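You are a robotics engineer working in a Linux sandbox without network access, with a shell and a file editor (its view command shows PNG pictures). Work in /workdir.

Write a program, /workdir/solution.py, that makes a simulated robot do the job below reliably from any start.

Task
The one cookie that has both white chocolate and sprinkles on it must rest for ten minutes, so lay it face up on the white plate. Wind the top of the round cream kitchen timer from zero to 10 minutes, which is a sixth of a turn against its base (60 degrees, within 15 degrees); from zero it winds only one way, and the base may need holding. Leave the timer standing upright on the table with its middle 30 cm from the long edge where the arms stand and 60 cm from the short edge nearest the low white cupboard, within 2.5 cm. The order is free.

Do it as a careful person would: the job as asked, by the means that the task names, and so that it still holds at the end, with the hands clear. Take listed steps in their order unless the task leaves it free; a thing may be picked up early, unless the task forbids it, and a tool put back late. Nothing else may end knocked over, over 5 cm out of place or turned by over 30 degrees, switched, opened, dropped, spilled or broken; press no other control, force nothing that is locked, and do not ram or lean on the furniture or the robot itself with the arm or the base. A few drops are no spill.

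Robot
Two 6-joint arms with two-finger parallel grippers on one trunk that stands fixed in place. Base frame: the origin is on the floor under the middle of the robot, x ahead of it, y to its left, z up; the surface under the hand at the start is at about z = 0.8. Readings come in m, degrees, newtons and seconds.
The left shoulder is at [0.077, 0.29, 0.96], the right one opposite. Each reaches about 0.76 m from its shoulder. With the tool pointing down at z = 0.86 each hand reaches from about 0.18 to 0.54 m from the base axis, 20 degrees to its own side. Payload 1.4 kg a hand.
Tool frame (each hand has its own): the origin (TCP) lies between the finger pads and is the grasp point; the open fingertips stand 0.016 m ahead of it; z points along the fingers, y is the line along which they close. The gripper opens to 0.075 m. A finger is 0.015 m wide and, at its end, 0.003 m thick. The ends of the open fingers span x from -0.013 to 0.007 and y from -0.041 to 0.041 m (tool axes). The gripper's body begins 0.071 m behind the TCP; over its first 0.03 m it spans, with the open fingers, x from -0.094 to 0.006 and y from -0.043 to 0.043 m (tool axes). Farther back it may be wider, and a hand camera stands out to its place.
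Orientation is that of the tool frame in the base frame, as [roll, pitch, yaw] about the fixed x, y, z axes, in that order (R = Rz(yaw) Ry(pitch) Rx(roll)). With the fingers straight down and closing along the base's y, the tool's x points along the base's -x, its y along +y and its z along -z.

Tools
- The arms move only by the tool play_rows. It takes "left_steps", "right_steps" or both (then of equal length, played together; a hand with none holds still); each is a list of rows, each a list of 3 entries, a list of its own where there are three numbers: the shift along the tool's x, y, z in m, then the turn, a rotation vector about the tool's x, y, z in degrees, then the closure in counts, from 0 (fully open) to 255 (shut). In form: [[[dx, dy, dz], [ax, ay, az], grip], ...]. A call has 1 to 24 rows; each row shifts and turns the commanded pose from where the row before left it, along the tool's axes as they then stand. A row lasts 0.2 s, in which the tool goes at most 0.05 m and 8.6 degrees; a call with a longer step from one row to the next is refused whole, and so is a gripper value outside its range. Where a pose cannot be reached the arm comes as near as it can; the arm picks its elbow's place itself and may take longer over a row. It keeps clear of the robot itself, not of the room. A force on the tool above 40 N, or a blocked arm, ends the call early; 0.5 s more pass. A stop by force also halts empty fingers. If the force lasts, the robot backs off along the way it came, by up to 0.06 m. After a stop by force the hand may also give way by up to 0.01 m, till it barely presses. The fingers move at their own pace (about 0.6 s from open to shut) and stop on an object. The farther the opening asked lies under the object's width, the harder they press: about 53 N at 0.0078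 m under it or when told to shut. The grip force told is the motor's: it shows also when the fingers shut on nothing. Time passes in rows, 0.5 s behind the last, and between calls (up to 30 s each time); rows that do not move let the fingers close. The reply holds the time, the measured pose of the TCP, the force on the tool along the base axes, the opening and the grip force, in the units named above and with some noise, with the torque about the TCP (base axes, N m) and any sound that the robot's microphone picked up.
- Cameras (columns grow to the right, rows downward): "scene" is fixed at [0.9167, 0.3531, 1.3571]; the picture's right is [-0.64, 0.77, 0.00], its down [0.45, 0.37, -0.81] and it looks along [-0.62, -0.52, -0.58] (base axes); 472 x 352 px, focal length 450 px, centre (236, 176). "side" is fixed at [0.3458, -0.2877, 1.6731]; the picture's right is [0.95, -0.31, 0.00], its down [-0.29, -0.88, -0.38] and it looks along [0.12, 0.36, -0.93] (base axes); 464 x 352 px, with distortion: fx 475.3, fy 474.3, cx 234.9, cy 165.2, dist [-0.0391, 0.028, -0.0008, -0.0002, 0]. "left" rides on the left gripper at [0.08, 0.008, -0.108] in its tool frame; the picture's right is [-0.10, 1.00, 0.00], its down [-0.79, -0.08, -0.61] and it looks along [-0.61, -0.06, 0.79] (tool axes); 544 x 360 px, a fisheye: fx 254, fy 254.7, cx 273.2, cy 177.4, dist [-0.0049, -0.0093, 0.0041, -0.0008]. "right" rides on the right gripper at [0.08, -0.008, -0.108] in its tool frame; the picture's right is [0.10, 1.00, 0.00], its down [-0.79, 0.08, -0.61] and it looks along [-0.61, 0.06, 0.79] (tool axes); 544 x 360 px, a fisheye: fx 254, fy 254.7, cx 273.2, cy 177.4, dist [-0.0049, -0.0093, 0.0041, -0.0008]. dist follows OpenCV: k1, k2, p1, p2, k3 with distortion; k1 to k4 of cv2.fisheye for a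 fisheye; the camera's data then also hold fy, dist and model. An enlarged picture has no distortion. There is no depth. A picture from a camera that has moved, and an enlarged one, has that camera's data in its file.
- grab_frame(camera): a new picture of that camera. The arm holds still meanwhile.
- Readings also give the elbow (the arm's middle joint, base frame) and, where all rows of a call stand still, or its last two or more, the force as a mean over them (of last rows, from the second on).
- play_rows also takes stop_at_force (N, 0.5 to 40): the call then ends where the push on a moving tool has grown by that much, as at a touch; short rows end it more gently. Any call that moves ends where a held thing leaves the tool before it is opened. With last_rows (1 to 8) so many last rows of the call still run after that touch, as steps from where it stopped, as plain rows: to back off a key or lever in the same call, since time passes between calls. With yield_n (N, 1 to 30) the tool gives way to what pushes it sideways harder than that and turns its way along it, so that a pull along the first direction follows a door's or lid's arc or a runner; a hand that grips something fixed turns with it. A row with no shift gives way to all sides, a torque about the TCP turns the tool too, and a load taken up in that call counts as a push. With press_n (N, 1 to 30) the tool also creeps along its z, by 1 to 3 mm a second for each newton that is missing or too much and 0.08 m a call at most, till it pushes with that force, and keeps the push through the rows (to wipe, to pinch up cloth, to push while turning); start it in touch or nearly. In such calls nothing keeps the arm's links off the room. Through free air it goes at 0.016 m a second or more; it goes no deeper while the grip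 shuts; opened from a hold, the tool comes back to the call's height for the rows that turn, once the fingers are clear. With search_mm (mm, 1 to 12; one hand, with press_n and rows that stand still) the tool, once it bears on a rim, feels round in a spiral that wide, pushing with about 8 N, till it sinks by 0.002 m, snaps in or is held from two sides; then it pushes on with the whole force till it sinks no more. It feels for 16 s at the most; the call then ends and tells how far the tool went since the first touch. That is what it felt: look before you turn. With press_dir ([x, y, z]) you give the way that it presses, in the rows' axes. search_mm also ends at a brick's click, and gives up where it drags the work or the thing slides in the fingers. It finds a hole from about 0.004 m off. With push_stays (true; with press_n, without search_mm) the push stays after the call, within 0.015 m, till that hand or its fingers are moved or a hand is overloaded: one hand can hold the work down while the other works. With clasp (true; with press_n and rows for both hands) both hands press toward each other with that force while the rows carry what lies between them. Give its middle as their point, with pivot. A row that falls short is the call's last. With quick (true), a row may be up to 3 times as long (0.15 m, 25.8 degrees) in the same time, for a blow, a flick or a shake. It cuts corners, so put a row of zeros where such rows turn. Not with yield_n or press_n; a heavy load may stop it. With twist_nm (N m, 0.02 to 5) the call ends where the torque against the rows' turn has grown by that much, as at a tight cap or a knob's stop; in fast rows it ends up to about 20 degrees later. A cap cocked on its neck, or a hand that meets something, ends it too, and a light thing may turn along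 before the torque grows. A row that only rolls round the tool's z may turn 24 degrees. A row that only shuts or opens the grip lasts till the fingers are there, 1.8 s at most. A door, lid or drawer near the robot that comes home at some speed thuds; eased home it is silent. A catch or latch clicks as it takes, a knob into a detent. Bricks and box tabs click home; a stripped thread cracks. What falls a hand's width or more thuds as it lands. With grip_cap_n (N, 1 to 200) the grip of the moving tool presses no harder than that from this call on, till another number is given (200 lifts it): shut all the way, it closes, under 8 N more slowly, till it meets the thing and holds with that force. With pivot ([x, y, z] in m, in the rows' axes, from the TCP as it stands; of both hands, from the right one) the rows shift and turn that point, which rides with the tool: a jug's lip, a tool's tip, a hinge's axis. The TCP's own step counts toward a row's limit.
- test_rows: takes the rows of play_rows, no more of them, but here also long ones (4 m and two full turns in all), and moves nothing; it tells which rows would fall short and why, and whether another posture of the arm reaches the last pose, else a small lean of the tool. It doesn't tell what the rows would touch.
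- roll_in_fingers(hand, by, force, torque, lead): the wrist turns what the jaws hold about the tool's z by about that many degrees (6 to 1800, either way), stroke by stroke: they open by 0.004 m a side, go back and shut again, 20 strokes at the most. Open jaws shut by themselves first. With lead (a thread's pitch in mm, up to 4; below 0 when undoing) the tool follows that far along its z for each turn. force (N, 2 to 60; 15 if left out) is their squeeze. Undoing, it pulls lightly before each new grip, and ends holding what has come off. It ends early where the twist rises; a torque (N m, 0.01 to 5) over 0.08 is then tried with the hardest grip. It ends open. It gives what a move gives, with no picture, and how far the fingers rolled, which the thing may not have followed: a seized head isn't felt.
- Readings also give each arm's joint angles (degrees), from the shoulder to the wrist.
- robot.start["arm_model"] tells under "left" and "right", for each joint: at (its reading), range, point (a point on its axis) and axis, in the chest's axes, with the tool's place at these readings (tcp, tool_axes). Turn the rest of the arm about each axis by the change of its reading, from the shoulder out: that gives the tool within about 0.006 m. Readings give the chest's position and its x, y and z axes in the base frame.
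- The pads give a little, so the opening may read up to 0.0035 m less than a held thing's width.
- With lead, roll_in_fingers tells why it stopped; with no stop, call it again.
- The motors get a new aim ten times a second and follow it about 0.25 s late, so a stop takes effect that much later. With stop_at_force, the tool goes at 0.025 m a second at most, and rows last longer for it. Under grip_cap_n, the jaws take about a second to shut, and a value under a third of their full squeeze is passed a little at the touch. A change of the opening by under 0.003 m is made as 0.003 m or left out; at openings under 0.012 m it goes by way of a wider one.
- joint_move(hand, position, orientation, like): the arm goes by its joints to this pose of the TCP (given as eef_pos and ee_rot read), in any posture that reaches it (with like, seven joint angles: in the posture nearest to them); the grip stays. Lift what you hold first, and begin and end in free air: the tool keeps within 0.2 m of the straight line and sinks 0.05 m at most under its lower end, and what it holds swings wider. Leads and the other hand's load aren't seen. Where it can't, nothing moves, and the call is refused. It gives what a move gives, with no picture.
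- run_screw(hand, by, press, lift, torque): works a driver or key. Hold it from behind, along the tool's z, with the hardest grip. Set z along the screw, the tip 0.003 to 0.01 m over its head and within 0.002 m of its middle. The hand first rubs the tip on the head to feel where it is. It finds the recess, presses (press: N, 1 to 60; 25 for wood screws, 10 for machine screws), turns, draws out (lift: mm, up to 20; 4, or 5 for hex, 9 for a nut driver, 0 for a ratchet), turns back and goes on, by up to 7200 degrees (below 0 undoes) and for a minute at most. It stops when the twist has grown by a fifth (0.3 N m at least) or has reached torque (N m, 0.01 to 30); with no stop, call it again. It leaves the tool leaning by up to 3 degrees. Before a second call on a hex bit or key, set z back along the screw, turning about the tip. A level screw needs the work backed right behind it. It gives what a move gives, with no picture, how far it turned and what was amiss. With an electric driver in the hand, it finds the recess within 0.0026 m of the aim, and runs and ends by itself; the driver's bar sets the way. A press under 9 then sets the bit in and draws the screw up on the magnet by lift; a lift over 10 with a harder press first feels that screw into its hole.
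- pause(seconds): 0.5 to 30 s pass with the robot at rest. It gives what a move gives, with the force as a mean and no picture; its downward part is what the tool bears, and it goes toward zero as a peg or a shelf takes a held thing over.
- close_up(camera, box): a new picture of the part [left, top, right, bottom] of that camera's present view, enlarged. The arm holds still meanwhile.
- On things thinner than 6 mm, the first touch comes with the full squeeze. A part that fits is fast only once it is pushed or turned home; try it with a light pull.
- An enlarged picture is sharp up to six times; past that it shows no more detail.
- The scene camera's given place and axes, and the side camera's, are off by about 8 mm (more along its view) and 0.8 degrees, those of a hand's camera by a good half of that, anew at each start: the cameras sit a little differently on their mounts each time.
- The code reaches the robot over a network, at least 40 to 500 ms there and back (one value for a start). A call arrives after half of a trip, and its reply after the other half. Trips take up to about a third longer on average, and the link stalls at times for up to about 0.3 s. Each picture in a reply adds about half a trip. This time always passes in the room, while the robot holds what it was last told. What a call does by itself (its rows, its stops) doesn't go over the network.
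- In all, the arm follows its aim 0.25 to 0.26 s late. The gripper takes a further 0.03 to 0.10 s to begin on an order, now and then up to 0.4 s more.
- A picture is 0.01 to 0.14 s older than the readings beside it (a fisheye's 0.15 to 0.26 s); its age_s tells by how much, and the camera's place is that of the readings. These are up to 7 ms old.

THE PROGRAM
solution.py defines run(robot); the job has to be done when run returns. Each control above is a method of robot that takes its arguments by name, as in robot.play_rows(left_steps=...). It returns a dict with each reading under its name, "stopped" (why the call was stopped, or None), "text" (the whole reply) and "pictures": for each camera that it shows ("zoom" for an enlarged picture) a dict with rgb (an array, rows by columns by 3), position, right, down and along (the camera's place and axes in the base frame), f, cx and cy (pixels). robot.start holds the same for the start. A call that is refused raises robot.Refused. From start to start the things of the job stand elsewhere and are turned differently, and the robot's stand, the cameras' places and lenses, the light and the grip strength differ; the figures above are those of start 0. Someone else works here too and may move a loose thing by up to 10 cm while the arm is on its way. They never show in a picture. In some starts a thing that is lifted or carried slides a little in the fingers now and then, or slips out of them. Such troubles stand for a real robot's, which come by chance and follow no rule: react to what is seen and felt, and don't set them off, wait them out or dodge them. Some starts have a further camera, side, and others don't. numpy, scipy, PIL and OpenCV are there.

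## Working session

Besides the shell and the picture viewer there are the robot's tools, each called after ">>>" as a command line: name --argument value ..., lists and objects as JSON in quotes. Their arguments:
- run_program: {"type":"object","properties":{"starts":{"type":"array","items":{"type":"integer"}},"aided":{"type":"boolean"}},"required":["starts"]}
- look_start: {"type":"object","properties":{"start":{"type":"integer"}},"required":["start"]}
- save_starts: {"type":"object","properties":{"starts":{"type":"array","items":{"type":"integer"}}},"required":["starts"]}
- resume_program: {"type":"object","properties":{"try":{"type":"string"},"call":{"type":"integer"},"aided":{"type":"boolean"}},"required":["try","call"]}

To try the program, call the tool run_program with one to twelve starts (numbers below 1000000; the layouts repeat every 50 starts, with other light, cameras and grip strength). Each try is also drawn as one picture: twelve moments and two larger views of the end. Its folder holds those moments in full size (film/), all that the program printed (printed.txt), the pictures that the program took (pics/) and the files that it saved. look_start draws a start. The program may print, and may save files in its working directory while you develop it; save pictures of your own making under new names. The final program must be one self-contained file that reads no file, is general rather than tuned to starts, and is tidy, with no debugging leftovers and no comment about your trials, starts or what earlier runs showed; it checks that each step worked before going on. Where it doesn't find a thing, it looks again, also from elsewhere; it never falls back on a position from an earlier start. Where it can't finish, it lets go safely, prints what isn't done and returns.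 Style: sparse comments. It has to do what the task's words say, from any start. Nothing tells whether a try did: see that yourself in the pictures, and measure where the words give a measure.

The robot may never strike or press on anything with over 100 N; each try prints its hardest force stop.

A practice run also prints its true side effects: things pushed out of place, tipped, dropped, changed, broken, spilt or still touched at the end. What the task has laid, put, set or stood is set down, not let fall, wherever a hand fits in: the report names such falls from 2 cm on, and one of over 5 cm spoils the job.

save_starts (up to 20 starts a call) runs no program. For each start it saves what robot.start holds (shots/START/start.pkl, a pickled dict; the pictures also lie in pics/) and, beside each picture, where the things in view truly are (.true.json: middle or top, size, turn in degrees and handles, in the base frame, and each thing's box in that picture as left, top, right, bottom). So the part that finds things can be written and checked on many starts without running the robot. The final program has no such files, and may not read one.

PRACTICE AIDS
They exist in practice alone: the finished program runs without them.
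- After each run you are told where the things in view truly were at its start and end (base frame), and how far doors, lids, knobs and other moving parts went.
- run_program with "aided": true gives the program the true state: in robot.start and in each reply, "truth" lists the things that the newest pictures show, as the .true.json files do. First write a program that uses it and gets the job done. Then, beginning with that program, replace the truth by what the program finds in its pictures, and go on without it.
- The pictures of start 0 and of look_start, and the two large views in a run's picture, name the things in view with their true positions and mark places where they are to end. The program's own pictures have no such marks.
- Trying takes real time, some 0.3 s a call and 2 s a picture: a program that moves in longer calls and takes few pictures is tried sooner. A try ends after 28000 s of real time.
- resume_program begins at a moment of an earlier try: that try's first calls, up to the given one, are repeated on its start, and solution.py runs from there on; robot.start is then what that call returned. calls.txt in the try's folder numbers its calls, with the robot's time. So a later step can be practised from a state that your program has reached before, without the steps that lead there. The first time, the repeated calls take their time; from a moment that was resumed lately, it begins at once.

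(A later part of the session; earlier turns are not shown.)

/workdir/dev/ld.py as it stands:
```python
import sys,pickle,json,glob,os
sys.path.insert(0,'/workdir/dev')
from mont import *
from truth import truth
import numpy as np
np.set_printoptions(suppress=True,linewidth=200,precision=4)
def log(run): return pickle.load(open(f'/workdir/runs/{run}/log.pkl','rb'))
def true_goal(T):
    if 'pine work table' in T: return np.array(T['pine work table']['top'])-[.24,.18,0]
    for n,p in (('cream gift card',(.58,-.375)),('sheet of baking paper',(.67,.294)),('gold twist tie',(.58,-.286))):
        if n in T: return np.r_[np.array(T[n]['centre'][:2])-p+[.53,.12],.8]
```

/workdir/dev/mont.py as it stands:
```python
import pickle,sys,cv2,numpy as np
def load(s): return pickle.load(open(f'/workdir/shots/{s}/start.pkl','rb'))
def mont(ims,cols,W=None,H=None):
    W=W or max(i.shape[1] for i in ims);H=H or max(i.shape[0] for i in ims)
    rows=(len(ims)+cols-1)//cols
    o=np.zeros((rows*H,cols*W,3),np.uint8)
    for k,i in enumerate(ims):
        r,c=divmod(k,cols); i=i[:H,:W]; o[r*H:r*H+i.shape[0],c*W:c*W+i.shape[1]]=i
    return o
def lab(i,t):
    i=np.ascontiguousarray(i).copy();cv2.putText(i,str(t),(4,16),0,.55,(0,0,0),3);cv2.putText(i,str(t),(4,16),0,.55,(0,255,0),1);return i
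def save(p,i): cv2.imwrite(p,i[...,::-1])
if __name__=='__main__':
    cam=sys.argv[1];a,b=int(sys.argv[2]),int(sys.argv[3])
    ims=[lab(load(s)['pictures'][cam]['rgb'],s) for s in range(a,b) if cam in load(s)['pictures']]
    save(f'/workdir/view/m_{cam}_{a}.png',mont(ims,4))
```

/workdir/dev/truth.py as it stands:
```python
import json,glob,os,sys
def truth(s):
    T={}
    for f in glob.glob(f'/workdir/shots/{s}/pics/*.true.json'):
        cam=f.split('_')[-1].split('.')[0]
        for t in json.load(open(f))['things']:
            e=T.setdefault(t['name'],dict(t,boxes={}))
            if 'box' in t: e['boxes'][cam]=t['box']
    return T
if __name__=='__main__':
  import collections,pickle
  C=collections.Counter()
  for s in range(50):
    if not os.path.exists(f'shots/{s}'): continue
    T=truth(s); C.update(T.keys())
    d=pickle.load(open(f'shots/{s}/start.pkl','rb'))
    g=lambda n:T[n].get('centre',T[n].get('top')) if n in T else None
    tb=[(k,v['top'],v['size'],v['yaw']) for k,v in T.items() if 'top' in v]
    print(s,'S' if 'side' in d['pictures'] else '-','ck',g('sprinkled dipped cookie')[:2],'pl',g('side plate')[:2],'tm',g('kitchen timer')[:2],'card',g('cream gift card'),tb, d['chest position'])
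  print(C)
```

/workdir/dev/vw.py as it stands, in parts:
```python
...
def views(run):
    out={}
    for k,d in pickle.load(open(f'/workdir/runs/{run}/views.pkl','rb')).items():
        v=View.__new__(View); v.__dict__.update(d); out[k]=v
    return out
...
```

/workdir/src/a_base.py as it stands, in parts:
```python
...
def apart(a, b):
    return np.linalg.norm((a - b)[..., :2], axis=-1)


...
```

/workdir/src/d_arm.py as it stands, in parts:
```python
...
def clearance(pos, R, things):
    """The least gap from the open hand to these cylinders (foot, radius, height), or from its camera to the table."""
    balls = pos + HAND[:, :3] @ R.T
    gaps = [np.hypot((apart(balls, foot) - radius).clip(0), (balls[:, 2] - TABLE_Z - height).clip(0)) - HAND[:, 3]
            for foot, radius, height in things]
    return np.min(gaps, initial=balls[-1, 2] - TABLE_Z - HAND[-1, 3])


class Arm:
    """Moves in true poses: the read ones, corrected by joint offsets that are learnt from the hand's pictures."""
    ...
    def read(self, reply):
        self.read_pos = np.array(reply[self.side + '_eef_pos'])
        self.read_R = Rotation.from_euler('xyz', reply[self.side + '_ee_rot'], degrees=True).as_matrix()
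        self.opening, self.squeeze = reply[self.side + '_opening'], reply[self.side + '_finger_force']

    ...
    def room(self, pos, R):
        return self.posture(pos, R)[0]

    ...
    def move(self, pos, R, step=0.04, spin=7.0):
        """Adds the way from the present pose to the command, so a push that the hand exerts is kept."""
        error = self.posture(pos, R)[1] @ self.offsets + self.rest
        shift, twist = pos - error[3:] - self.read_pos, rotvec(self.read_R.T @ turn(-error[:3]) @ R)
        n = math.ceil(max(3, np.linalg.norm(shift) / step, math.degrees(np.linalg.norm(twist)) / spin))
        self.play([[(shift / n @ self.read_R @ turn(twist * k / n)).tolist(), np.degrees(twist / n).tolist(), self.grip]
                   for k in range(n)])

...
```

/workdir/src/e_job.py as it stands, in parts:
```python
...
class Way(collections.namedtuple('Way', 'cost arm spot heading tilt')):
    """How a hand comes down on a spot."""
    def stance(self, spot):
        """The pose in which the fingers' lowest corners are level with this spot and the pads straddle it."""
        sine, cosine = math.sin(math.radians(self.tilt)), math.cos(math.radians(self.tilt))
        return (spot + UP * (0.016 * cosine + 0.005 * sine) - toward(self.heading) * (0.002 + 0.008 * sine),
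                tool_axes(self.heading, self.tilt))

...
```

View /workdir/runs/043_start14/film.png

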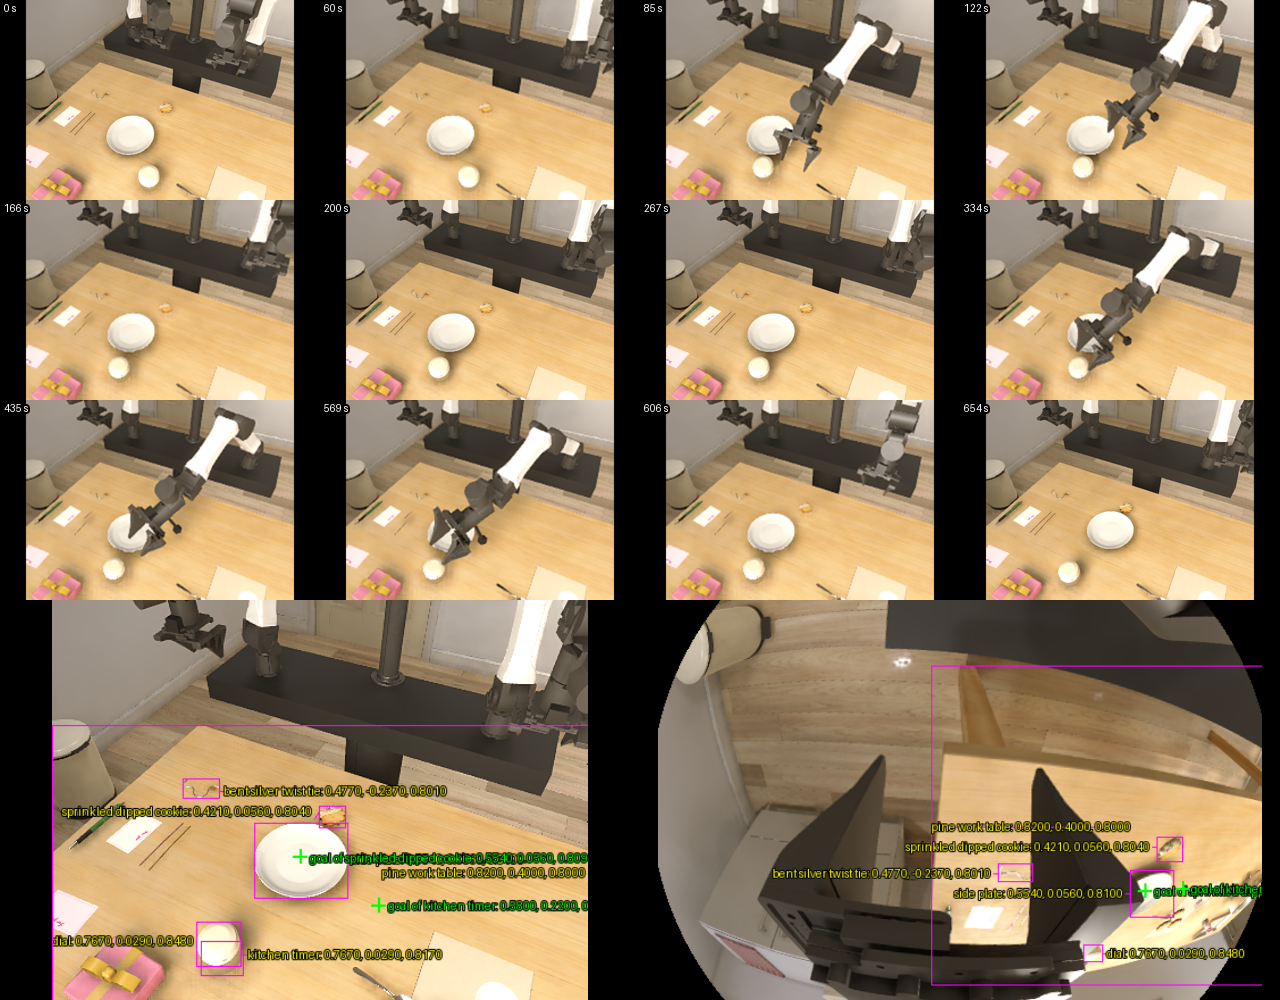

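```bash
cd /workdir && cat dev/vw.py | head -40; cat > dev/t_reach.py <<'EOF'
exec(open('dev/vw.py').read())
L=log('043_start14')
class Rb: start=L[0][2]
a=Arm(Rb,'left'); print('foot',a.foot,'out',a.shoulder_out,'upper',a.upper,'fore',a.fore,'link',a.link,'wrist',a.wrist,'crook',a.crook); print(Rb.start['arm_model']['left']['range'])
for k in range(52,70):
    n,kw,r=L[k]
    if n=='play_rows': print(k, r['left_joint angles'], r['left_eef_pos'], r['text'][-150:] if 'short' in r['text'] or 'reach' in r['text'] else '')
for tilt in (40,50,55,60,66,72,80):
  for h in (0.043,0.05):
    best=None
    for d in np.arange(0.5,0.85,0.001):
        w=Way(0,a,np.r_[a.foot[:2]+[d,0],0.8+h],0,tilt); p,R=w.stance(w.spot)
        if a.room(p,R)>-9.9: best=d,clearance(p,R,[])
        if a.room(p,R)>2: ok=d
        if a.room(p,R)>15: ok15=d
    print(tilt,h,'straight %.3f gap %.3f'%best,'room2 %.3f room15 %.3f'%(ok,ok15))
ds=[]
for s in range(40):
    T=truth(s); t=np.array([x for x in T if x['name']=='kitchen timer'][0]['middle']) if isinstance(T,list) else np.array(T['kitchen timer']['middle'])
    ds.append(round(min(apart(t,a.foot),apart(t,a.foot*[1,-1,1])),3))
print(sorted(ds))
EOF
python dev/t_reach.py
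```

```text
import sys; sys.path.insert(0,'/workdir/dev')
from ld import *
exec(''.join(open(f'/workdir/src/{n}.py').read() for n in ('a_base','b_reg','c_find','d_arm','e_job')))
def views(run):
    out={}
    for k,d in pickle.load(open(f'/workdir/runs/{run}/views.pkl','rb')).items():
        v=View.__new__(View); v.__dict__.update(d); out[k]=v
    return out
def zooms(run): return [(k,r['pictures']['zoom']) for k,(n,kw,r) in enumerate(log(run)) if n=='close_up']
class Replay:
    class Refused(Exception): pass
    def __init__(s,L): s.L=L; s.k=0; s.start=L[0][2]
    def __getattr__(s,name):
        def f(**kw):
            s.k+=1; assert s.L[s.k][0]==name,(s.k,name,s.L[s.k][0]); return s.L[s.k][2]
        return f
def surveyed(run):
    got={}
    te=globals()['table_corner']
    def spy(views,*a): got['views']=views; return te(views,*a)
    globals()['table_corner']=spy
    L=log(run)
    if run.startswith('012'): L=[L[k] for k in (0,10,11,13,14,15,16,17,2,3,5,6,7,8,9,18)]
    else: L=L[:1]+L[3:]
    j=Job(Replay(L))
    try: j.survey()
    except Setback as e: print(e)
    globals()['table_corner']=te
    return j,got['views']
def top(v,area=(0.05,.92,-.62,.62),step=.002):
    c,seen=v.sample(grid(*area,step,TABLE_Z),v.rgb); return (c*seen[...,None])[::-1,::-1]
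foot [0.0601 0.2999 0.9601] out 0.019984243793548965 upper 0.26400166666140573 fore 0.25222222344591283 link 0.07401557289069723 wrist [-0.0441  0.     -0.1663] crook 13.764299881374214
[[-148.0, 173.0], [-88.0, 118.0], [0.0, 0.0], [2.0, 175.0], [-88.0, 88.0], [2.0, 178.0], [-118.0, 118.0]]
52 [16.0, 54.3, 0.0, 66.4, 3.4, 78.9, -6.8] [0.6759, 0.0947, 0.8709] 
55 [16.7, 67.5, 0.0, 48.4, 6.6, 79.0, -6.7] [0.7112, 0.0762, 0.8429] 
56 [16.9, 67.9, 0.0, 48.4, 7.0, 79.9, -6.5] [0.7091, 0.0772, 0.8361] 
59 [17.3, 84.4, 0.0, 17.3, 24.3, 80.3, -6.0] [0.7233, 0.068, 0.8195]  a turn about the tool's z of: [20.0, -10.0]
chest position: [0.0001, -0.0001, 0.9601]
chest axes: [[1.0, 0.0, 0.0], [0.0, 1.0, 0.0], [0.0, 0.0, 1.0]]
60 [17.4, 85.8, 0.0, 15.5, 24.3, 80.3, -6.0] [0.7248, 0.0673, 0.8161]  turn about the tool's z of: [110.0, -120.0]
chest position: [0.0001, -0.0001, 0.9601]
chest axes: [[1.0, 0.0, 0.0], [0.0, 1.0, 0.0], [0.0, 0.0, 1.0]]
61 [17.4, 82.8, 0.0, 15.9, 22.2, 80.3, -6.0] [0.736, 0.0637, 0.8556] a turn about the tool's z of: [110.0, -10.0]
chest position: [0.0001, -0.0001, 0.9601]
chest axes: [[1.0, 0.0, 0.0], [0.0, 1.0, 0.0], [0.0, 0.0, 1.0]]
62 [17.4, 85.2, 0.0, 17.3, 23.6, 80.3, -6.0] [0.7229, 0.0674, 0.8111] a turn about the tool's z of: [110.0, -10.0]
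chest position: [0.0001, -0.0001, 0.9601]
chest axes: [[1.0, 0.0, 0.0], [0.0, 1.0, 0.0], [0.0, 0.0, 1.0]]
65 [17.5, 77.1, 0.0, 29.2, 13.2, 80.6, -5.7] [0.7356, 0.0637, 0.8519] 
66 [17.5, 80.5, 0.0, 27.4, 16.8, 80.6, -5.8] [0.724, 0.0666, 0.8139] 
67 [17.5, 80.0, 0.0, 28.5, 15.3, 80.5, -5.9] [0.726, 0.0665, 0.8157] 
68 [17.5, 80.1, 0.0, 28.4, 15.6, 80.5, -5.9] [0.7249, 0.0661, 0.8145] 
69 [17.5, 80.1, 0.0, 28.4, 15.9, 80.1, -6.1] [0.7241, 0.0661, 0.8138] 
40 0.043 straight 0.652 gap 0.084 room2 0.649 room15 0.639
40 0.05 straight 0.650 gap 0.091 room2 0.647 room15 0.637
50 0.043 straight 0.693 gap 0.057 room2 0.690 room15 0.680
50 0.05 straight 0.691 gap 0.064 room2 0.688 room15 0.679
55 0.043 straight 0.711 gap 0.043 room2 0.708 room15 0.699
55 0.05 straight 0.710 gap 0.050 room2 0.707 room15 0.698
60 0.043 straight 0.728 gap 0.029 room2 0.725 room15 0.716
60 0.05 straight 0.727 gap 0.036 room2 0.724 room15 0.715
66 0.043 straight 0.746 gap 0.012 room2 0.743 room15 0.733
66 0.05 straight 0.745 gap 0.019 room2 0.742 room15 0.733
72 0.043 straight 0.760 gap -0.005 room2 0.757 room15 0.748
72 0.05 straight 0.760 gap 0.002 room2 0.757 room15 0.748
80 0.043 straight 0.774 gap -0.027 room2 0.771 room15 0.762
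80 0.05 straight 0.774 gap -0.020 room2 0.771 room15 0.762Traceback (most recent call last):
  File "/workdir/dev/t_reach.py", line 19, in <module>
    T=truth(s); t=np.array([x for x in T if x['name']=='kitchen timer'][0]['middle']) if isinstance(T,list) else np.array(T['kitchen timer']['middle'])
                                                                                                                          ~~~~~~~~~~~~~~~~~~^^^^^^^^^^
KeyError: 'middle'
```

```bash
cd /workdir && cat dev/ld.py | head -30; cat > dev/t_mv.py <<'EOF'
exec(open('dev/vw.py').read())
import re,glob
F=np.array([[0.06,0.3,0],[0.06,-0.3,0]])
ds=[]
for s in range(40):
    T=truth(s); t=T['kitchen timer']; t=np.array(t.get('middle',t.get('pos',t.get('top')))) if any(k in t for k in('middle','pos','top')) else None
    if t is None: print(T['kitchen timer']); break
    ds.append((round(apart(t,F).min(),3),s))
print(sorted(ds))
for f in sorted(glob.glob('runs/0[34]*/trace.txt')):
    prev={}
    for l in open(f):
        m=re.search(r'find_(timer|cookie|plate)\(V\d+\) -> (\[.*\])',l)
        if m:
            p=np.array(eval(m[2]))/1000
            if m[1] in prev and apart(p,prev[m[1]])>0.03: print(f[5:-10],m[1],prev[m[1]][:2].round(3),p[:2].round(3),'d%.3f'%apart(p,prev[m[1]]),'reach %.3f -> %.3f'%(apart(prev[m[1]],F).min(),apart(p,F).min()))
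            prev[m[1]]=p
        if re.search(r'\d carry_timer|  carry_timer',l) and '!!' not in l: prev.pop('timer',0)
        if re.search(r'lay_cookie',l) and '!!' not in l: prev.pop('cookie',0)
EOF
python dev/t_mv.py
```

```text
import sys,pickle,json,glob,os
sys.path.insert(0,'/workdir/dev')
from mont import *
from truth import truth
import numpy as np
np.set_printoptions(suppress=True,linewidth=200,precision=4)
def log(run): return pickle.load(open(f'/workdir/runs/{run}/log.pkl','rb'))
def true_goal(T):
    if 'pine work table' in T: return np.array(T['pine work table']['top'])-[.24,.18,0]
    for n,p in (('cream gift card',(.58,-.375)),('sheet of baking paper',(.67,.294)),('gold twist tie',(.58,-.286))):
        if n in T: return np.r_[np.array(T[n]['centre'][:2])-p+[.53,.12],.8]
{'name': 'kitchen timer', 'centre': [0.641, 0.067, 0.817], 'size': [0.062, 0.062, 0.034], 'yaw': 165.0, 'tilt': 0, 'foot_top_z': [0.8, 0.834], 'box': [301, 121, 332, 143], 'boxes': {'side': [301, 121, 332, 143], 'scene': [181, 317, 225, 347], 'right': [317, 250, 323, 268], 'left': [240, 234, 272, 256]}}
[]
031_start1 cookie [ 0.366 -0.176] [ 0.437 -0.237] d0.094 reach 0.330 -> 0.382
031_start2 timer [0.568 0.015] [ 0.566 -0.057] d0.072 reach 0.583 -> 0.562
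031_start2 timer [ 0.566 -0.057] [ 0.555 -0.025] d0.034 reach 0.562 -> 0.566
031_start5 timer [0.683 0.004] [0.712 0.051] d0.056 reach 0.690 -> 0.698
031_start5 cookie [ 0.509 -0.204] [ 0.885 -0.106] d0.388 reach 0.459 -> 0.847
042_start3 timer [0.481 0.169] [0.54  0.214] d0.074 reach 0.441 -> 0.488
042_start4 timer [0.669 0.041] [0.655 0.121] d0.081 reach 0.662 -> 0.621
042_start8 timer [0.482 0.079] [0.54  0.009] d0.091 reach 0.476 -> 0.562
043_start12 timer [0.567 0.003] [ 0.644 -0.021] d0.080 reach 0.588 -> 0.647
043_start14 timer [0.732 0.138] [0.739 0.054] d0.084 reach 0.691 -> 0.722
043_start14 plate [ 0.597 -0.004] [0.561 0.051] d0.066 reach 0.614 -> 0.559
043_start15 timer [0.552 0.033] [0.603 0.108] d0.090 reach 0.560 -> 0.576
043_start17 timer [0.628 0.096] [0.548 0.107] d0.081 reach 0.603 -> 0.525
```

```bash
cd /workdir && cat > dev/t_mv2.py <<'EOF'
exec(open('dev/vw.py').read())
F=np.array([[0.06,0.3,0],[0.06,-0.3,0]])
for n in ('kitchen timer','sprinkled dipped cookie','side plate'):
    ds=[]
    for s in range(40):
        t=np.array(truth(s)[n]['centre']); ds.append((float(round(apart(t,F).min(),3)),s))
    print(n,sorted(ds)[:3],sorted(ds)[-12:])
P=np.array([np.array(truth(s)['kitchen timer']['centre'])[:2]-true_goal(truth(s))[:2] for s in range(40)]); print(P.min(0),P.max(0))
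P=np.array([np.array(truth(s)['side plate']['centre'])[:2]-true_goal(truth(s))[:2] for s in range(40)]); print(P.min(0),P.max(0))
P=np.array([np.array(truth(s)['sprinkled dipped cookie']['centre'])[:2]-true_goal(truth(s))[:2] for s in range(40)]); print(P.min(0),P.max(0))
EOF
python dev/t_mv2.py; grep -n "look(\|sight_timer(V[0-9]*, .* -> \|take_timer" runs/043_start14/trace.txt | sed -n 14,50p | cut -c1-170
```

```text
kitchen timer [(0.426, 30), (0.434, 3), (0.444, 35)] [(0.613, 27), (0.613, 39), (0.62, 19), (0.626, 0), (0.634, 34), (0.644, 7), (0.644, 22), (0.649, 29), (0.657, 4), (0.666, 18), (0.684, 14), (0.686, 5)]
sprinkled dipped cookie [(0.311, 36), (0.335, 1), (0.336, 19)] [(0.441, 26), (0.444, 21), (0.451, 8), (0.454, 9), (0.456, 5), (0.456, 28), (0.46, 2), (0.465, 23), (0.47, 15), (0.493, 22), (0.506, 39), (0.515, 13)]
side plate [(0.444, 2), (0.504, 6), (0.504, 19)] [(0.621, 14), (0.624, 23), (0.625, 25), (0.625, 32), (0.632, 9), (0.64, 5), (0.64, 22), (0.64, 39), (0.642, 26), (0.643, 38), (0.645, 12), (0.652, 27)]
[-0.05  -0.186] [ 0.15  -0.044]
[-0.004 -0.315] [ 0.13  -0.217]
[-0.183 -0.376] [-0.017 -0.112]
108: 74 156.6     sight_timer(V21, [739.3, 54.5, 800.0]) -> ([746.2, 42.9, 800.8] V22)
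115: 76 156.6   take_timer(W(left c7.2 [739.3, 46.9, 843.0] h-31 t62)) !! Setback('the left arm was stopped: stopped in row 2 (left hand): the arm was blocked; the comman
127: 86 179.8     look(left) -> V23 err [1.8, -5.5, 28.5] rest [1.2, 5.1, 2.9] n3
128: 87 179.8     sight_timer(V23, [746.2, 42.9, 800.0]) -> ([756.0, 39.0, 811.6] V24)
135: 92 189.2     look(left) -> V25 err [5.9, -7.3, 30.5] rest [1.2, 5.1, 2.9] n3
136: 93 189.2     sight_timer(V25, [756.0, 39.0, 811.6]) -> ([765.1, 36.2, 814.2] V26)
166:108 199.6     sight_timer(V27, [746.2, 42.9, 800.0]) -> ([746.3, 42.9, 800.8] V37)
173:110 199.6   take_timer(W(left c10.2 [739.4, 46.9, 843.0] h-31 t62)) !! Setback('the left arm was stopped: stopped in row 2 (left hand): the arm was blocked; the comma
185:120 245.3     look(left) -> V38 err [1.6, -5.4, 28.4] rest [1.2, 5.1, 2.9] n3
186:121 245.3     sight_timer(V38, [746.3, 42.9, 800.0]) -> ([755.6, 38.5, 811.7] V39)
193:126 255.0     look(left) -> V40 err [6.1, -7.4, 30.4] rest [1.2, 5.1, 2.9] n3
194:127 255.0     sight_timer(V40, [755.6, 38.5, 811.7]) -> ([765.6, 36.5, 814.4] V41)
225:142 266.3     sight_timer(V42, [746.3, 42.9, 800.0]) -> ([746.2, 42.8, 800.6] V52)
232:144 266.3   take_timer(W(left c13.2 [739.3, 46.9, 843.0] h-31 t62)) !! Setback('the fingers did not close on the dial')
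244:154 312.1     look(left) -> V53 err [2.0, -5.5, 28.4] rest [1.2, 5.1, 2.9] n3
245:155 312.1     sight_timer(V53, [746.2, 42.8, 800.0]) -> ([756.0, 38.6, 811.9] V54)
252:160 321.3     look(left) -> V55 err [5.9, -7.3, 30.4] rest [1.2, 5.1, 2.9] n3
253:161 321.3     sight_timer(V55, [756.0, 38.6, 811.9]) -> ([764.5, 35.9, 814.3] V56)
260:166 328.3     look(left) -> V57 err [9.1, -8.6, 31.4] rest [1.2, 5.1, 2.9] n3
261:167 328.3     sight_timer(V57, [764.5, 35.9, 814.3]) -> ([754.9, 38.8, 815.1] V58)
277:177 346.5     sight_timer(V59, [766.4, 38.5, 800.0]) -> ([756.5, 31.4, 800.5] V60)
284:179 346.5   take_timer(W(left c18.3 [742.8, 39.6, 843.0] h-31 t66)) !! Setback('the left arm was stopped: stopped in row 2 (left hand): the arm was blocked; the comma
296:189 369.3     look(left) -> V61 err [0.3, -5.0, 29.3] rest [1.2, 5.1, 2.9] n3
297:190 369.3     sight_timer(V61, [756.5, 31.4, 800.0]) -> ([766.2, 27.2, 811.8] V62)
304:195 379.1     look(left) -> V63 err [4.9, -7.3, 31.7] rest [1.2, 5.1, 2.9] n3
305:196 379.1     sight_timer(V63, [766.2, 27.2, 811.8]) -> ([776.4, 24.5, 814.6] V64)
317:202 390.0     sight_timer(V65, [766.4, 38.5, 800.0]) -> ([756.5, 31.4, 800.5] V66)
324:204 390.0   take_timer(W(left c21.3 [742.8, 39.6, 843.0] h-31 t66)) !! Setback('the timer is no longer where it was')
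336:214 413.2     look(left) -> V67 err [0.4, -5.1, 29.3] rest [1.2, 5.1, 2.9] n3
337:215 413.2     sight_timer(V67, [756.5, 31.4, 800.0]) -> ([765.9, 27.2, 811.9] V68)
344:220 423.1     look(left) -> V69 err [5.3, -7.4, 31.7] rest [1.2, 5.1, 2.9] n3
345:221 423.1     sight_timer(V69, [765.9, 27.2, 811.9]) -> ([776.3, 27.3, 814.4] V70)
352:226 430.0     look(left) -> V71 err [9.2, -8.7, 31.7] rest [1.2, 5.1, 2.9] n3
380:240 438.5     sight_timer(V73, [756.5, 31.4, 800.0]) -> ([756.4, 31.4, 800.6] V83)
387:242 438.5   take_timer(W(left c24.3 [749.6, 35.6, 843.0] h-31 t66)) !! Setback('the timer is no longer where it was')
399:252 483.6     look(left) -> V84 err [0.7, -5.3, 29.6] rest [1.2, 5.1, 2.9] n3
400:253 483.6     sight_timer(V84, [756.4, 31.4, 800.0]) -> ([766.2, 27.6, 812.3] V85)
```

```bash
cd /workdir && grep "fit_timer" runs/043_start14/trace.txt | sed -n 2,16p | cut -c1-150; python - <<'EOF'
exec(open('dev/vw.py').read())
V=views('043_start14')
ims=[cv2.resize(V[k].rgb,(408,270)) for k in (15,17,19)]+[cv2.resize(V[k].rgb,(408,270)) for k in (16,18,20)]
from PIL import Image
Image.fromarray(np.vstack([np.hstack(ims[:3]),np.hstack(ims[3:])])).save('view/far14.png')
EOF
```

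```text
 32  79.3       fit_timer(V9, [732.0, 138.4, 800.0], 0.008) -> (0.822 [741.2, 137.3, 810.6])
 37  87.2       fit_timer(V11, [741.2, 137.3, 810.6], 0.008) -> (0.038 [782.1, 121.3, 812.1])
 41  95.9       fit_timer(V13, [732.0, 138.4, 800.0], 0.002) -> (0.172 [733.7, 145.8, 800.1])
 42  95.9       fit_timer(V14, [749.8, 59.2, 800.0], 0.002) -> (0.810 [739.3, 54.5, 800.8])
 55 123.9       fit_timer(V16, [739.3, 54.5, 800.0], 0.008) -> (0.786 [748.5, 50.3, 811.7])
 59 130.5       fit_timer(V18, [748.5, 50.3, 811.7], 0.008) -> (0.778 [753.6, 48.9, 812.9])
 65 137.8       fit_timer(V20, [753.6, 48.9, 812.9], 0.008) -> (0.732 [738.6, 54.1, 794.3])
 75 156.6       fit_timer(V22, [739.3, 54.5, 800.0], 0.002) -> (0.793 [746.2, 42.9, 800.8])
 88 179.8       fit_timer(V24, [746.2, 42.9, 800.0], 0.008) -> (0.793 [756.0, 39.0, 811.6])
 94 189.2       fit_timer(V26, [756.0, 39.0, 811.6], 0.008) -> (0.765 [765.1, 36.2, 814.2])
100 199.6       fit_timer(V28, [675.3, 36.4, 800.0], 0.002) -> (0.237 [692.7, 40.2, 800.2])
101 199.6       fit_timer(V29, [644.2, -230.8, 800.0], 0.002) -> (0.047 [653.5, -215.3, 799.8])
102 199.6       fit_timer(V30, [677.3, -232.9, 800.0], 0.002) -> (0.043 [695.9, -217.3, 800.0])
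103 199.6       fit_timer(V31, [832.7, -199.8, 800.0], 0.002) -> (0.378 [825.3, -225.0, 799.8])
104 199.6       fit_timer(V32, [847.2, -106.5, 800.0], 0.002) -> (0.203 [841.2, -105.4, 799.9])
```

View /workdir/view/far14.png

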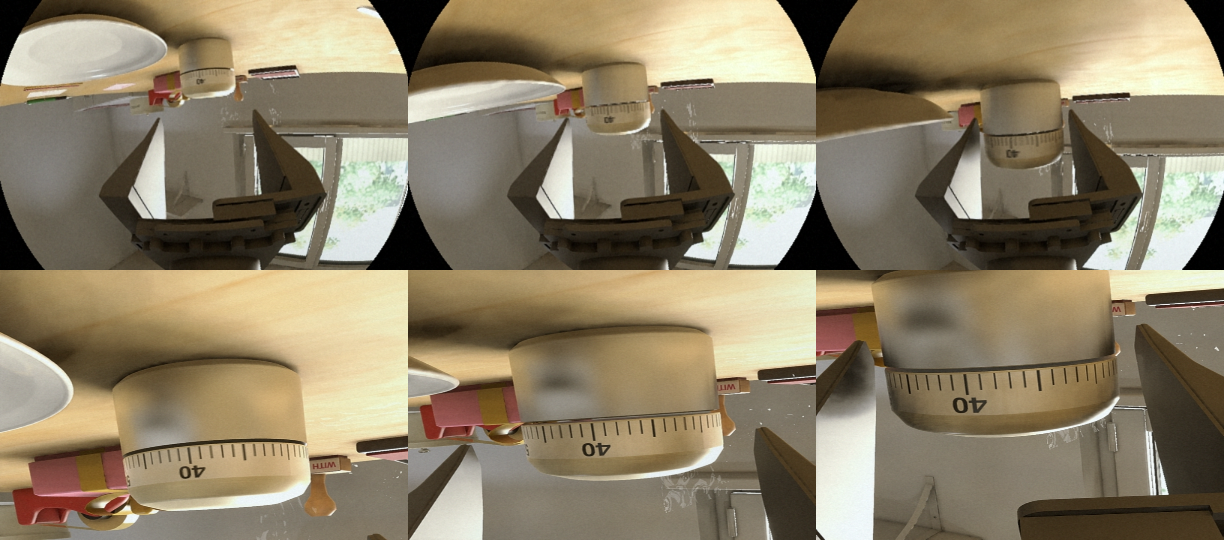

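```bash
cd /workdir && cat > dev/t_td.py <<'EOF'
import re,glob,sys
for f in sorted(glob.glob('runs/%s*/trace.txt'%sys.argv[1])):
    L=open(f).read().split('\n'); out=[]
    for i,l in enumerate(L):
        m=re.match(r'\s*\d+\s+[\d.]+( +)touch_down\((\w+), (\[.*?\]), R\(h(\S+) t(\S+) .*?\), (\S+)\)',l)
        if m:
            z=eval(m[3])[2]; k=i+1; zs=[]
            while k<len(L) and ' move(' in L[k] and len(re.match(r'\s*\d+\s+[\d.]+( +)',L[k])[1])>len(m[1]):
                mm=re.search(r'move\(\w+, (\[.*?\]).*@ \((\[.*?\])',L[k]); zs.append((eval(mm[1])[2],eval(mm[2])[2])); k+=1
            if zs: out.append('%s t%.0f:%+.0f%s'%({'0.002':'T','0.008':'c','0.003':'P','0.012':'S'}.get(m[6],'?'),float(m[5]),min(b for a,b in zs)-z,'b' if len(zs)>1 and zs[-1][0]>zs[-2][1] else ''))
    print(f[5:-10],' '.join(out))
EOF
python dev/t_td.py 04; grep -n "Setback" -B3 -A14 runs/043_start10/trace.txt | sed -n 1,4p | cut -c1-200;  grep -n "held thing" runs/043_start10/trace.txt | cut -c1-100
```

```text
042_start3 T t18:+1b c t26:+1b P t26:+2b T t18:-0b
042_start4 T t42:+1b c t22:+2b P t22:+8b
042_start5 T t54:+14b c t42:+2b P t42:+8b
042_start6 T t18:-3b c t18:-1b P t18:-1b
042_start7 T t42:-1b c t34:+1b P t34:+7b
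042_start8 T t26:+0b c t22:+1b P t22:+4b
043_start10 T t18:-0b c t22:+1b P t22:+3b
043_start11 T t18:+0b c t22:+1b P t22:+1b
043_start12 T t50:-1b T t26:-0b c t42:+1b P t42:+7b
043_start13 T t26:+8b c t34:+1b P t34:+2b
043_start14 
043_start15 T t34:+1b c t30:+0b P t30:+2b
043_start16 T t22:-1b c t30:+0b P t30:+0b
043_start17 T t18:-0b c t26:+0b P t26:+2b
043_start18 T t50:-1b c t22:+1b P t22:+2b T t18:-0b
043_start19 T t38:+16b c t18:+2b P t18:+4b
043_start20 T t18:+0b c t26:+2b P t26:+9b
043_start9 T t22:+2b c t42:+1b P t42:+6b
24- 20  20.4     sight_cookie(V6, [330.5, -54.0, 800.0], 0.300) -> [327.5, -52.0, 800.0]
25- 21  20.4   park(left)
26- 21  20.4   park(right)
27: 21  20.4 carry_timer(86) !! Setback('the left arm was stopped: stopped in row 3 (left hand): the held thing left the tool; the commanded pose is now the measured one')
27: 21  20.4 carry_timer(86) !! Setback('the left arm was stopped: stopped in row 3 (left hand): the
53: 38  93.9   settle(left, [434.2, 2.6, 878.1], R(h-49.1 t18.0 r-0.3)) !! Setback('the left arm was
57: 41  97.5     move(left, [434.2, 2.6, 878.1], R(h-49.1 t18.0 r-0.3)) !! Setback('the left arm was
```

```bash
cd /workdir && for r in 042_start5 043_start19; do grep -m1 -B4 -A9 "touch_down" runs/$r/trace.txt | cut -c1-175; done; grep -A9 "touch_down.*0.003" runs/043_start20/trace.txt | cut -c1-175; sed -n 50,75p runs/043_start10/trace.txt | cut -c1-190
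```

```text
 55 100.2     move(left, [575.3, 172.0, 874.4], R(h-13.9 t54.0 r0.0), 0.015, 6) @ ([577.2, 171.0, 873.4] R(h-13.8 t54.1 r-0.3)) o60.8/41.0 f[5.6, -1.3, -2.1]
 56 101.6   look(left) -> V16 err [-2.6, -3.5, 2.3] rest [-0.7, -1.2, -0.8] n7
 57 101.6   sight_timer(V16, [583.5, 170.0, 818.0]) -> ([588.2, 165.2, 819.1] V17)
 58 101.6     fit_timer(V17, [583.5, 170.0, 818.0], 0.008) -> (0.724 [588.2, 165.2, 819.1])
 58 101.6   touch_down(left, [575.0, 171.8, 857.7], R(h-13.9 t54.0 r0.0), 0.002)
 58 101.6     move(left, [575.0, 171.8, 871.8], R(h-13.9 t54.0 r0.0)) @ ([573.7, 172.8, 872.1] R(h-14.0 t53.6 r-0.0)) o60.8/42.0 f[6.2, -1.7, -2.8]
 59 105.5     move(left, [575.0, 171.8, 867.1], R(h-13.9 t54.0 r0.0)) @ ([576.5, 171.9, 873.8] R(h-14.0 t54.6 r-0.1)) o60.8/41.1 f[1.8, 0.5, -0.6]
 60 106.7     move(left, [576.5, 171.9, 880.5], R(h-14.0 t54.6 r-0.1), 0.010) @ ([575.7, 172.1, 873.9] R(h-14.0 t54.4 r-0.1)) o60.8/41.2 f[2.2, -0.6, -4.3]
 61 108.0   fingers(left, 0.075) @ ([578.3, 171.3, 878.1] R(h-14.1 t55.0 r-0.0)) o74.8/0.1 f[1.1, 0.4, -1.5]
 62 109.0   move(left, [554.4, 177.3, 905.0], R(h-14.1 t55.0 r-0.0), 0.015) @ ([561.9, 174.9, 916.7] R(h-14.2 t57.7 r-0.0)) o74.8/0.0 f[8.5, -1.2, -1.0]
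 63 110.2 park(left)
 63 110.2   move(left, [210.0, 380.0, 970.0], R(h0.0 t0.0 r0.0)) @ ([207.2, 376.8, 971.7] R(h0.3 t0.2 r0.2)) o74.8/0.0 f[-3.7, -1.2, -2.6]
 64 113.2 park(right)
 64 113.2 find_things()
 48 102.1     move(left, [477.7, 124.0, 876.7], R(h-33.0 t38.0 r0.0), 0.015, 6) @ ([477.8, 123.4, 876.2] R(h-33.1 t37.9 r0.4)) o60.8/41.9 f[6.8, -3.4, -2.3]
 49 103.4   look(left) -> V15 err [-2.6, 2.4, 1.9] rest [-1.2, 0.2, 0.1] n7
 50 103.4   sight_timer(V15, [483.5, 120.2, 818.0]) -> ([485.2, 117.7, 824.3] V16)
 51 103.4     fit_timer(V16, [483.5, 120.2, 818.0], 0.008) -> (0.782 [485.2, 117.7, 824.3])
 51 103.4   touch_down(left, [476.7, 124.7, 853.8], R(h-33.0 t38.0 r-0.0), 0.002)
 51 103.4     move(left, [476.7, 124.7, 873.1], R(h-33.0 t38.0 r-0.0)) @ ([478.0, 125.5, 874.1] R(h-33.2 t38.4 r-0.1)) o60.8/42.2 f[3.5, -1.6, -2.5]
 52 108.2     move(left, [476.7, 124.7, 869.1], R(h-33.0 t38.0 r-0.0)) @ ([477.0, 125.8, 872.1] R(h-33.2 t38.4 r-0.1)) o60.8/43.2 f[2.7, -1.3, -1.3]
 53 109.3     move(left, [477.0, 125.8, 867.1], R(h-33.2 t38.4 r-0.1)) @ ([477.3, 124.7, 871.1] R(h-33.2 t38.8 r0.0)) o60.8/42.5 f[1.1, 0.1, -0.8]
 54 110.5     move(left, [477.3, 124.7, 878.2], R(h-33.2 t38.8 r0.0), 0.010) @ ([474.9, 125.3, 870.0] R(h-33.3 t38.2 r-0.1)) o60.8/42.4 f[-0.9, 0.2, -3.9]
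 55 111.7   fingers(left, 0.075) @ ([477.6, 124.9, 873.8] R(h-33.2 t38.7 r0.0)) o74.8/0.0 f[-0.1, 0.4, -1.9]
 56 112.6   move(left, [461.9, 135.2, 905.0], R(h-33.2 t38.7 r0.0), 0.015) @ ([470.1, 131.7, 913.5] R(h-33.1 t40.8 r0.3)) o74.8/0.1 f[5.7, -2.6, -1.3]
 57 113.8 park(left)
 57 113.8   move(left, [210.0, 380.0, 970.0], R(h0.0 t0.0 r0.0)) @ ([205.1, 379.9, 970.0] R(h-0.0 t0.5 r-0.1)) o74.8/0.0 f[1.4, -0.7, -0.7]
 58 116.3 park(right)
105 183.7   touch_down(right, [594.7, -137.9, 821.6], R(h27.0 t26.0 r0.0), 0.003)
105 183.7     move(right, [594.7, -137.9, 844.4], R(h27.0 t26.0 r0.0)) @ ([597.8, -138.0, 848.9] R(h26.9 t26.2 r-0.2)) o55.4/5.5 f[4.9, 1.2, 1.4]
106 185.2     move(right, [594.7, -137.9, 843.9], R(h27.0 t26.0 r0.0)) @ ([593.9, -139.2, 838.2] R(h26.9 t25.6 r-0.2)) o55.4/4.9 f[1.8, 0.7, 1.0]
107 186.4     move(right, [594.7, -137.9, 833.2], R(h27.0 t26.0 r0.0)) @ ([596.7, -138.0, 832.1] R(h27.2 t25.9 r0.0)) o55.4/5.9 f[8.6, 2.2, -0.4]
108 187.8     move(right, [594.7, -137.9, 827.1], R(h27.0 t26.0 r0.0)) @ ([596.5, -138.3, 830.9] R(h27.2 t26.1 r0.0)) o55.2/5.9 f[10.6, 2.2, 3.6]
109 189.0     move(right, [596.5, -138.3, 825.9], R(h27.2 t26.1 r0.0)) @ ([596.2, -138.0, 830.3] R(h27.2 t26.1 r0.0)) o55.2/5.6 f[-3.9, -1.3, 3.0]
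110 190.2     move(right, [596.2, -138.0, 838.5], R(h27.2 t26.1 r0.0), 0.010) @ ([596.6, -138.3, 830.9] R(h27.2 t26.1 r0.0)) o55.2/5.7 f[-7.3, -1.5, 0.2]
111 191.4   fingers(right, 0.065) @ ([596.2, -137.5, 831.2] R(h27.3 t26.1 r0.0)) o65.3/0.1 f[0.9, -0.5, -0.5]
112 192.9   move(right, [584.4, -143.6, 905.0], R(h27.3 t26.1 r0.0), 0.015) @ ([584.1, -142.6, 888.6] R(h27.1 t24.2 r0.4)) o65.3/0.0 f[-4.8, -1.0, -2.4]
113 194.7 park(left)
 37  88.0       fit_timer(V13, [437.5, -1.9, 802.0], 0.008) -> (0.792 [437.4, -2.0, 801.1])
 37  88.0     settle(left, [434.5, 1.4, 860.8], R(h-48.9 t18.0 r-0.0))
 37  88.0     fingers(left, 0) @ ([434.2, 2.6, 860.1] R(h-49.1 t18.0 r-0.3)) o60.5/39.9 f[-0.7, 3.2, 0.3]
 38  93.9   settle(left, [434.2, 2.6, 878.1], R(h-49.1 t18.0 r-0.3)) !! Setback('the left arm was stopped: stopped in row 3 (left hand): the held thing left the tool; the commanded pose is n
 38  93.9     move(left, [434.2, 2.6, 878.1], R(h-49.1 t18.0 r-0.3)) @ ([431.5, 4.6, 869.5] R(h-49.1 t16.7 r-0.6)) o60.5/39.9 f[-6.9, 6.5, -3.1]
 39  95.1     move(left, [434.2, 2.6, 878.1], R(h-49.1 t18.0 r-0.3)) @ ([432.7, 3.7, 870.5] R(h-49.1 t17.1 r-0.6)) o60.5/40.5 f[0.1, 0.0, -2.7]
 40  96.3     move(left, [434.2, 2.6, 878.1], R(h-49.1 t18.0 r-0.3)) @ ([433.0, 3.6, 872.4] R(h-49.0 t17.2 r-0.5)) o60.5/40.3 f[-1.3, 1.0, -3.5]
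 41  97.5     move(left, [434.2, 2.6, 878.1], R(h-49.1 t18.0 r-0.3)) !! Setback('the left arm was stopped: stopped in row 3 (left hand): the held thing left the tool; the commanded pose is n
 42  99.4 fingers(left, 0.075) @ ([438.1, 0.0, 886.3] R(h-49.0 t19.6 r0.2)) o74.6/0.1 f[-1.3, 1.3, 0.2]
 43 100.6 move(left, [431.4, 7.6, 905.0], R(h-49.0 t19.6 r0.2), 0.015) @ ([433.3, 5.1, 900.0] R(h-48.9 t19.4 r0.2)) o74.6/0.0 f[4.6, -3.6, 0.4]
 44 101.8 park(left)
 44 101.8   move(left, [210.0, 380.0, 970.0], R(h0.0 t0.0 r0.0)) @ ([210.8, 382.2, 971.8] R(h-0.2 t0.3 r-0.3)) o74.6/0.0 f[2.5, -0.4, 0.3]
 45 104.8 park(right)
 45 104.8 find_things()
 46 104.8   find_plate(V14) -> [585.3, -114.3, 800.0]
 46 104.8   find_timer(V14) -> [434.0, -0.3, 800.0]
 46 104.8     sight_timer(V14, [437.8, -4.4, 800.0]) -> ([434.0, -0.3, 800.4] V15)
 47 104.8       fit_timer(V15, [437.8, -4.4, 800.0], 0.002) -> (0.795 [434.0, -0.3, 800.4])
 47 104.8   find_cookie(V14) -> [327.5, -52.0, 800.0]
 47 104.8     sight_cookie(V14, [327.5, -52.0, 800.0], 0.220) -> [327.5, -52.0, 800.0]
 48 104.8   park(left)
 48 104.8   park(right)
 48 104.8 carry_timer(86)
 48 104.8   take_timer(W(left c0.0 [434.0, -0.3, 843.0] h-49 t18)) -> [433.5, 1.0, 801.5]
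 48 104.8     glide(left, [411.6, 25.2, 901.8], R(h-48.8 t18.0 r-0.0))
 48 104.8       move(left, [239.5, 331.2, 961.8], R(h-7.1 t2.8 r-1.2), 0.015, 6) @ ([238.1, 333.6, 964.7] R(h-7.0 t2.9 r-0.7)) o74.6/0.0 f[-2.2, -0.7, -1.3]
```

```bash
cd /workdir && for r in 043_start9 043_start10 043_start11 043_start13 043_start17 043_start19; do grep -m1 -A6 "fingers(left, 0) " <(sed -n '/twist_dial/,$p' runs/$r/trace.txt) | sed -n '2,3p' | sed 's/.*move(left, //' | cut -c1-150; done; grep -c . runs/043_start18/trace.txt; grep -n "carry_timer\|read_dial\|twist_dial\|find_mark" runs/043_start18/trace.txt runs/043_start12/trace.txt | cut -c1-150
```

```text
[580.5, 166.6, 833.9], R(h15.7 t21.7 r-0.1), 0.010) @ ([579.2, 166.8, 860.5] R(h15.7 t22.5 r-0.4)) o60.7/40.8 f[6.7, -2.6, 9.0]
[580.7, 172.3, 860.5], R(h-51.3 t22.5 r-0.4)) @ ([586.4, 168.9, 860.6] R(h-50.7 t23.7 r-0.0)) o60.5/40.4 f[-9.6, 0.6, 3.2]
[476.6, 168.1, 833.4], R(h12.7 t17.6 r0.2), 0.010) @ ([476.8, 167.9, 859.5] R(h12.4 t17.9 r0.1)) o60.9/41.5 f[-0.4, -0.7, 13.8]
[477.4, 172.5, 859.5], R(h-54.3 t17.9 r0.1)) @ ([480.7, 168.5, 859.4] R(h-53.3 t20.2 r-0.2)) o60.9/41.8 f[-3.0, 0.7, 10.1]
[473.3, 164.3, 833.3], R(h12.2 t17.9 r0.0), 0.010) @ ([473.6, 164.6, 859.2] R(h11.7 t18.4 r-0.2)) o60.8/41.3 f[1.0, -1.5, 15.3]
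[474.6, 170.1, 859.2], R(h-53.8 t18.4 r-0.2)) @ ([480.1, 167.2, 859.1] R(h-52.6 t20.5 r0.1)) o60.8/41.3 f[-3.3, 1.1, 9.7]
[524.7, 117.4, 833.7], R(h9.0 t18.2 r-0.2), 0.010) @ ([524.6, 117.3, 860.7] R(h8.7 t19.1 r-0.5)) o60.5/40.7 f[5.2, -2.7, 11.9]
[527.1, 123.2, 860.7], R(h-58.0 t19.1 r-0.5)) @ ([528.5, 121.3, 860.1] R(h-57.3 t19.7 r-0.1)) o60.5/40.7 f[-9.2, 2.9, 8.3]
[478.7, 221.4, 830.3], R(h19.3 t17.9 r0.2), 0.010) @ ([478.7, 221.8, 857.1] R(h18.9 t18.5 r-0.0)) o60.5/43.7 f[1.6, -1.3, 13.2]
[480.3, 226.4, 857.1], R(h-46.7 t18.5 r-0.0)) @ ([480.7, 225.1, 856.7] R(h-45.8 t19.6 r-0.4)) o60.5/43.6 f[-6.7, -0.3, 9.8]
[479.6, 118.0, 831.0], R(h7.0 t18.1 r-0.6), 0.010) @ ([480.7, 118.0, 857.7] R(h6.9 t18.8 r-0.7)) o61.1/42.7 f[3.2, -1.5, 11.3]
[483.0, 122.1, 857.7], R(h-60.0 t18.8 r-0.7)) @ ([485.9, 118.6, 857.6] R(h-58.8 t20.4 r-0.5)) o61.1/42.5 f[-5.6, 1.7, 9.8]
378
runs/043_start18/trace.txt:27: 21  20.1 carry_timer(131)
runs/043_start18/trace.txt:168:123 199.7   read_dial() -> True zero 134 wound 1
runs/043_start18/trace.txt:180:132 213.4     find_mark(V25, [533.9, 118.0, 801.2]) -> 134.673
runs/043_start18/trace.txt:181:133 218.4   twist_dial(62)
runs/043_start18/trace.txt:209:152 250.0   read_dial() -> True zero 69 wound 55
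runs/043_start18/trace.txt:215:155 251.7     find_mark(V33, [537.5, 114.7, 801.1]) -> 123.900
runs/043_start18/trace.txt:216:156 256.4   twist_dial(8)
runs/043_start18/trace.txt:242:173 284.1   read_dial() -> True zero 60 wound 56
runs/043_start18/trace.txt:248:176 285.4     find_mark(V41, [539.5, 111.1, 801.0]) -> 115.876
runs/043_start18/trace.txt:261:182 298.5 carry_timer(117)
runs/043_start18/trace.txt:321:220 352.6   read_dial() -> True zero 67 wound 48
runs/043_start18/trace.txt:333:229 366.7     find_mark(V55, [527.3, 120.0, 800.2]) -> 115.061
runs/043_start18/trace.txt:334:230 371.2   twist_dial(15)
runs/043_start18/trace.txt:360:247 398.1   read_dial() -> True zero 52 wound 62
runs/043_start18/trace.txt:366:250 399.8     find_mark(V63, [528.5, 119.7, 801.0]) -> 113.888
runs/043_start12/trace.txt:27: 21  19.9 carry_timer(216) !! Setback('the timer is no longer where it was')
runs/043_start12/trace.txt:62: 41  89.2 carry_timer(217)
runs/043_start12/trace.txt:129: 87 160.9 carry_timer(207)
runs/043_start12/trace.txt:264:183 294.1   read_dial() -> True zero 206 wound 0
runs/043_start12/trace.txt:276:192 309.0     find_mark(V42, [576.1, 118.8, 801.4]) -> -153.600
runs/043_start12/trace.txt:277:193 313.4   twist_dial(63)
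runs/043_start12/trace.txt:306:213 345.8   read_dial() -> True zero 141 wound 61
runs/043_start12/trace.txt:313:217 349.6     find_mark(V50, [577.6, 120.1, 801.4]) -> -158.017
```

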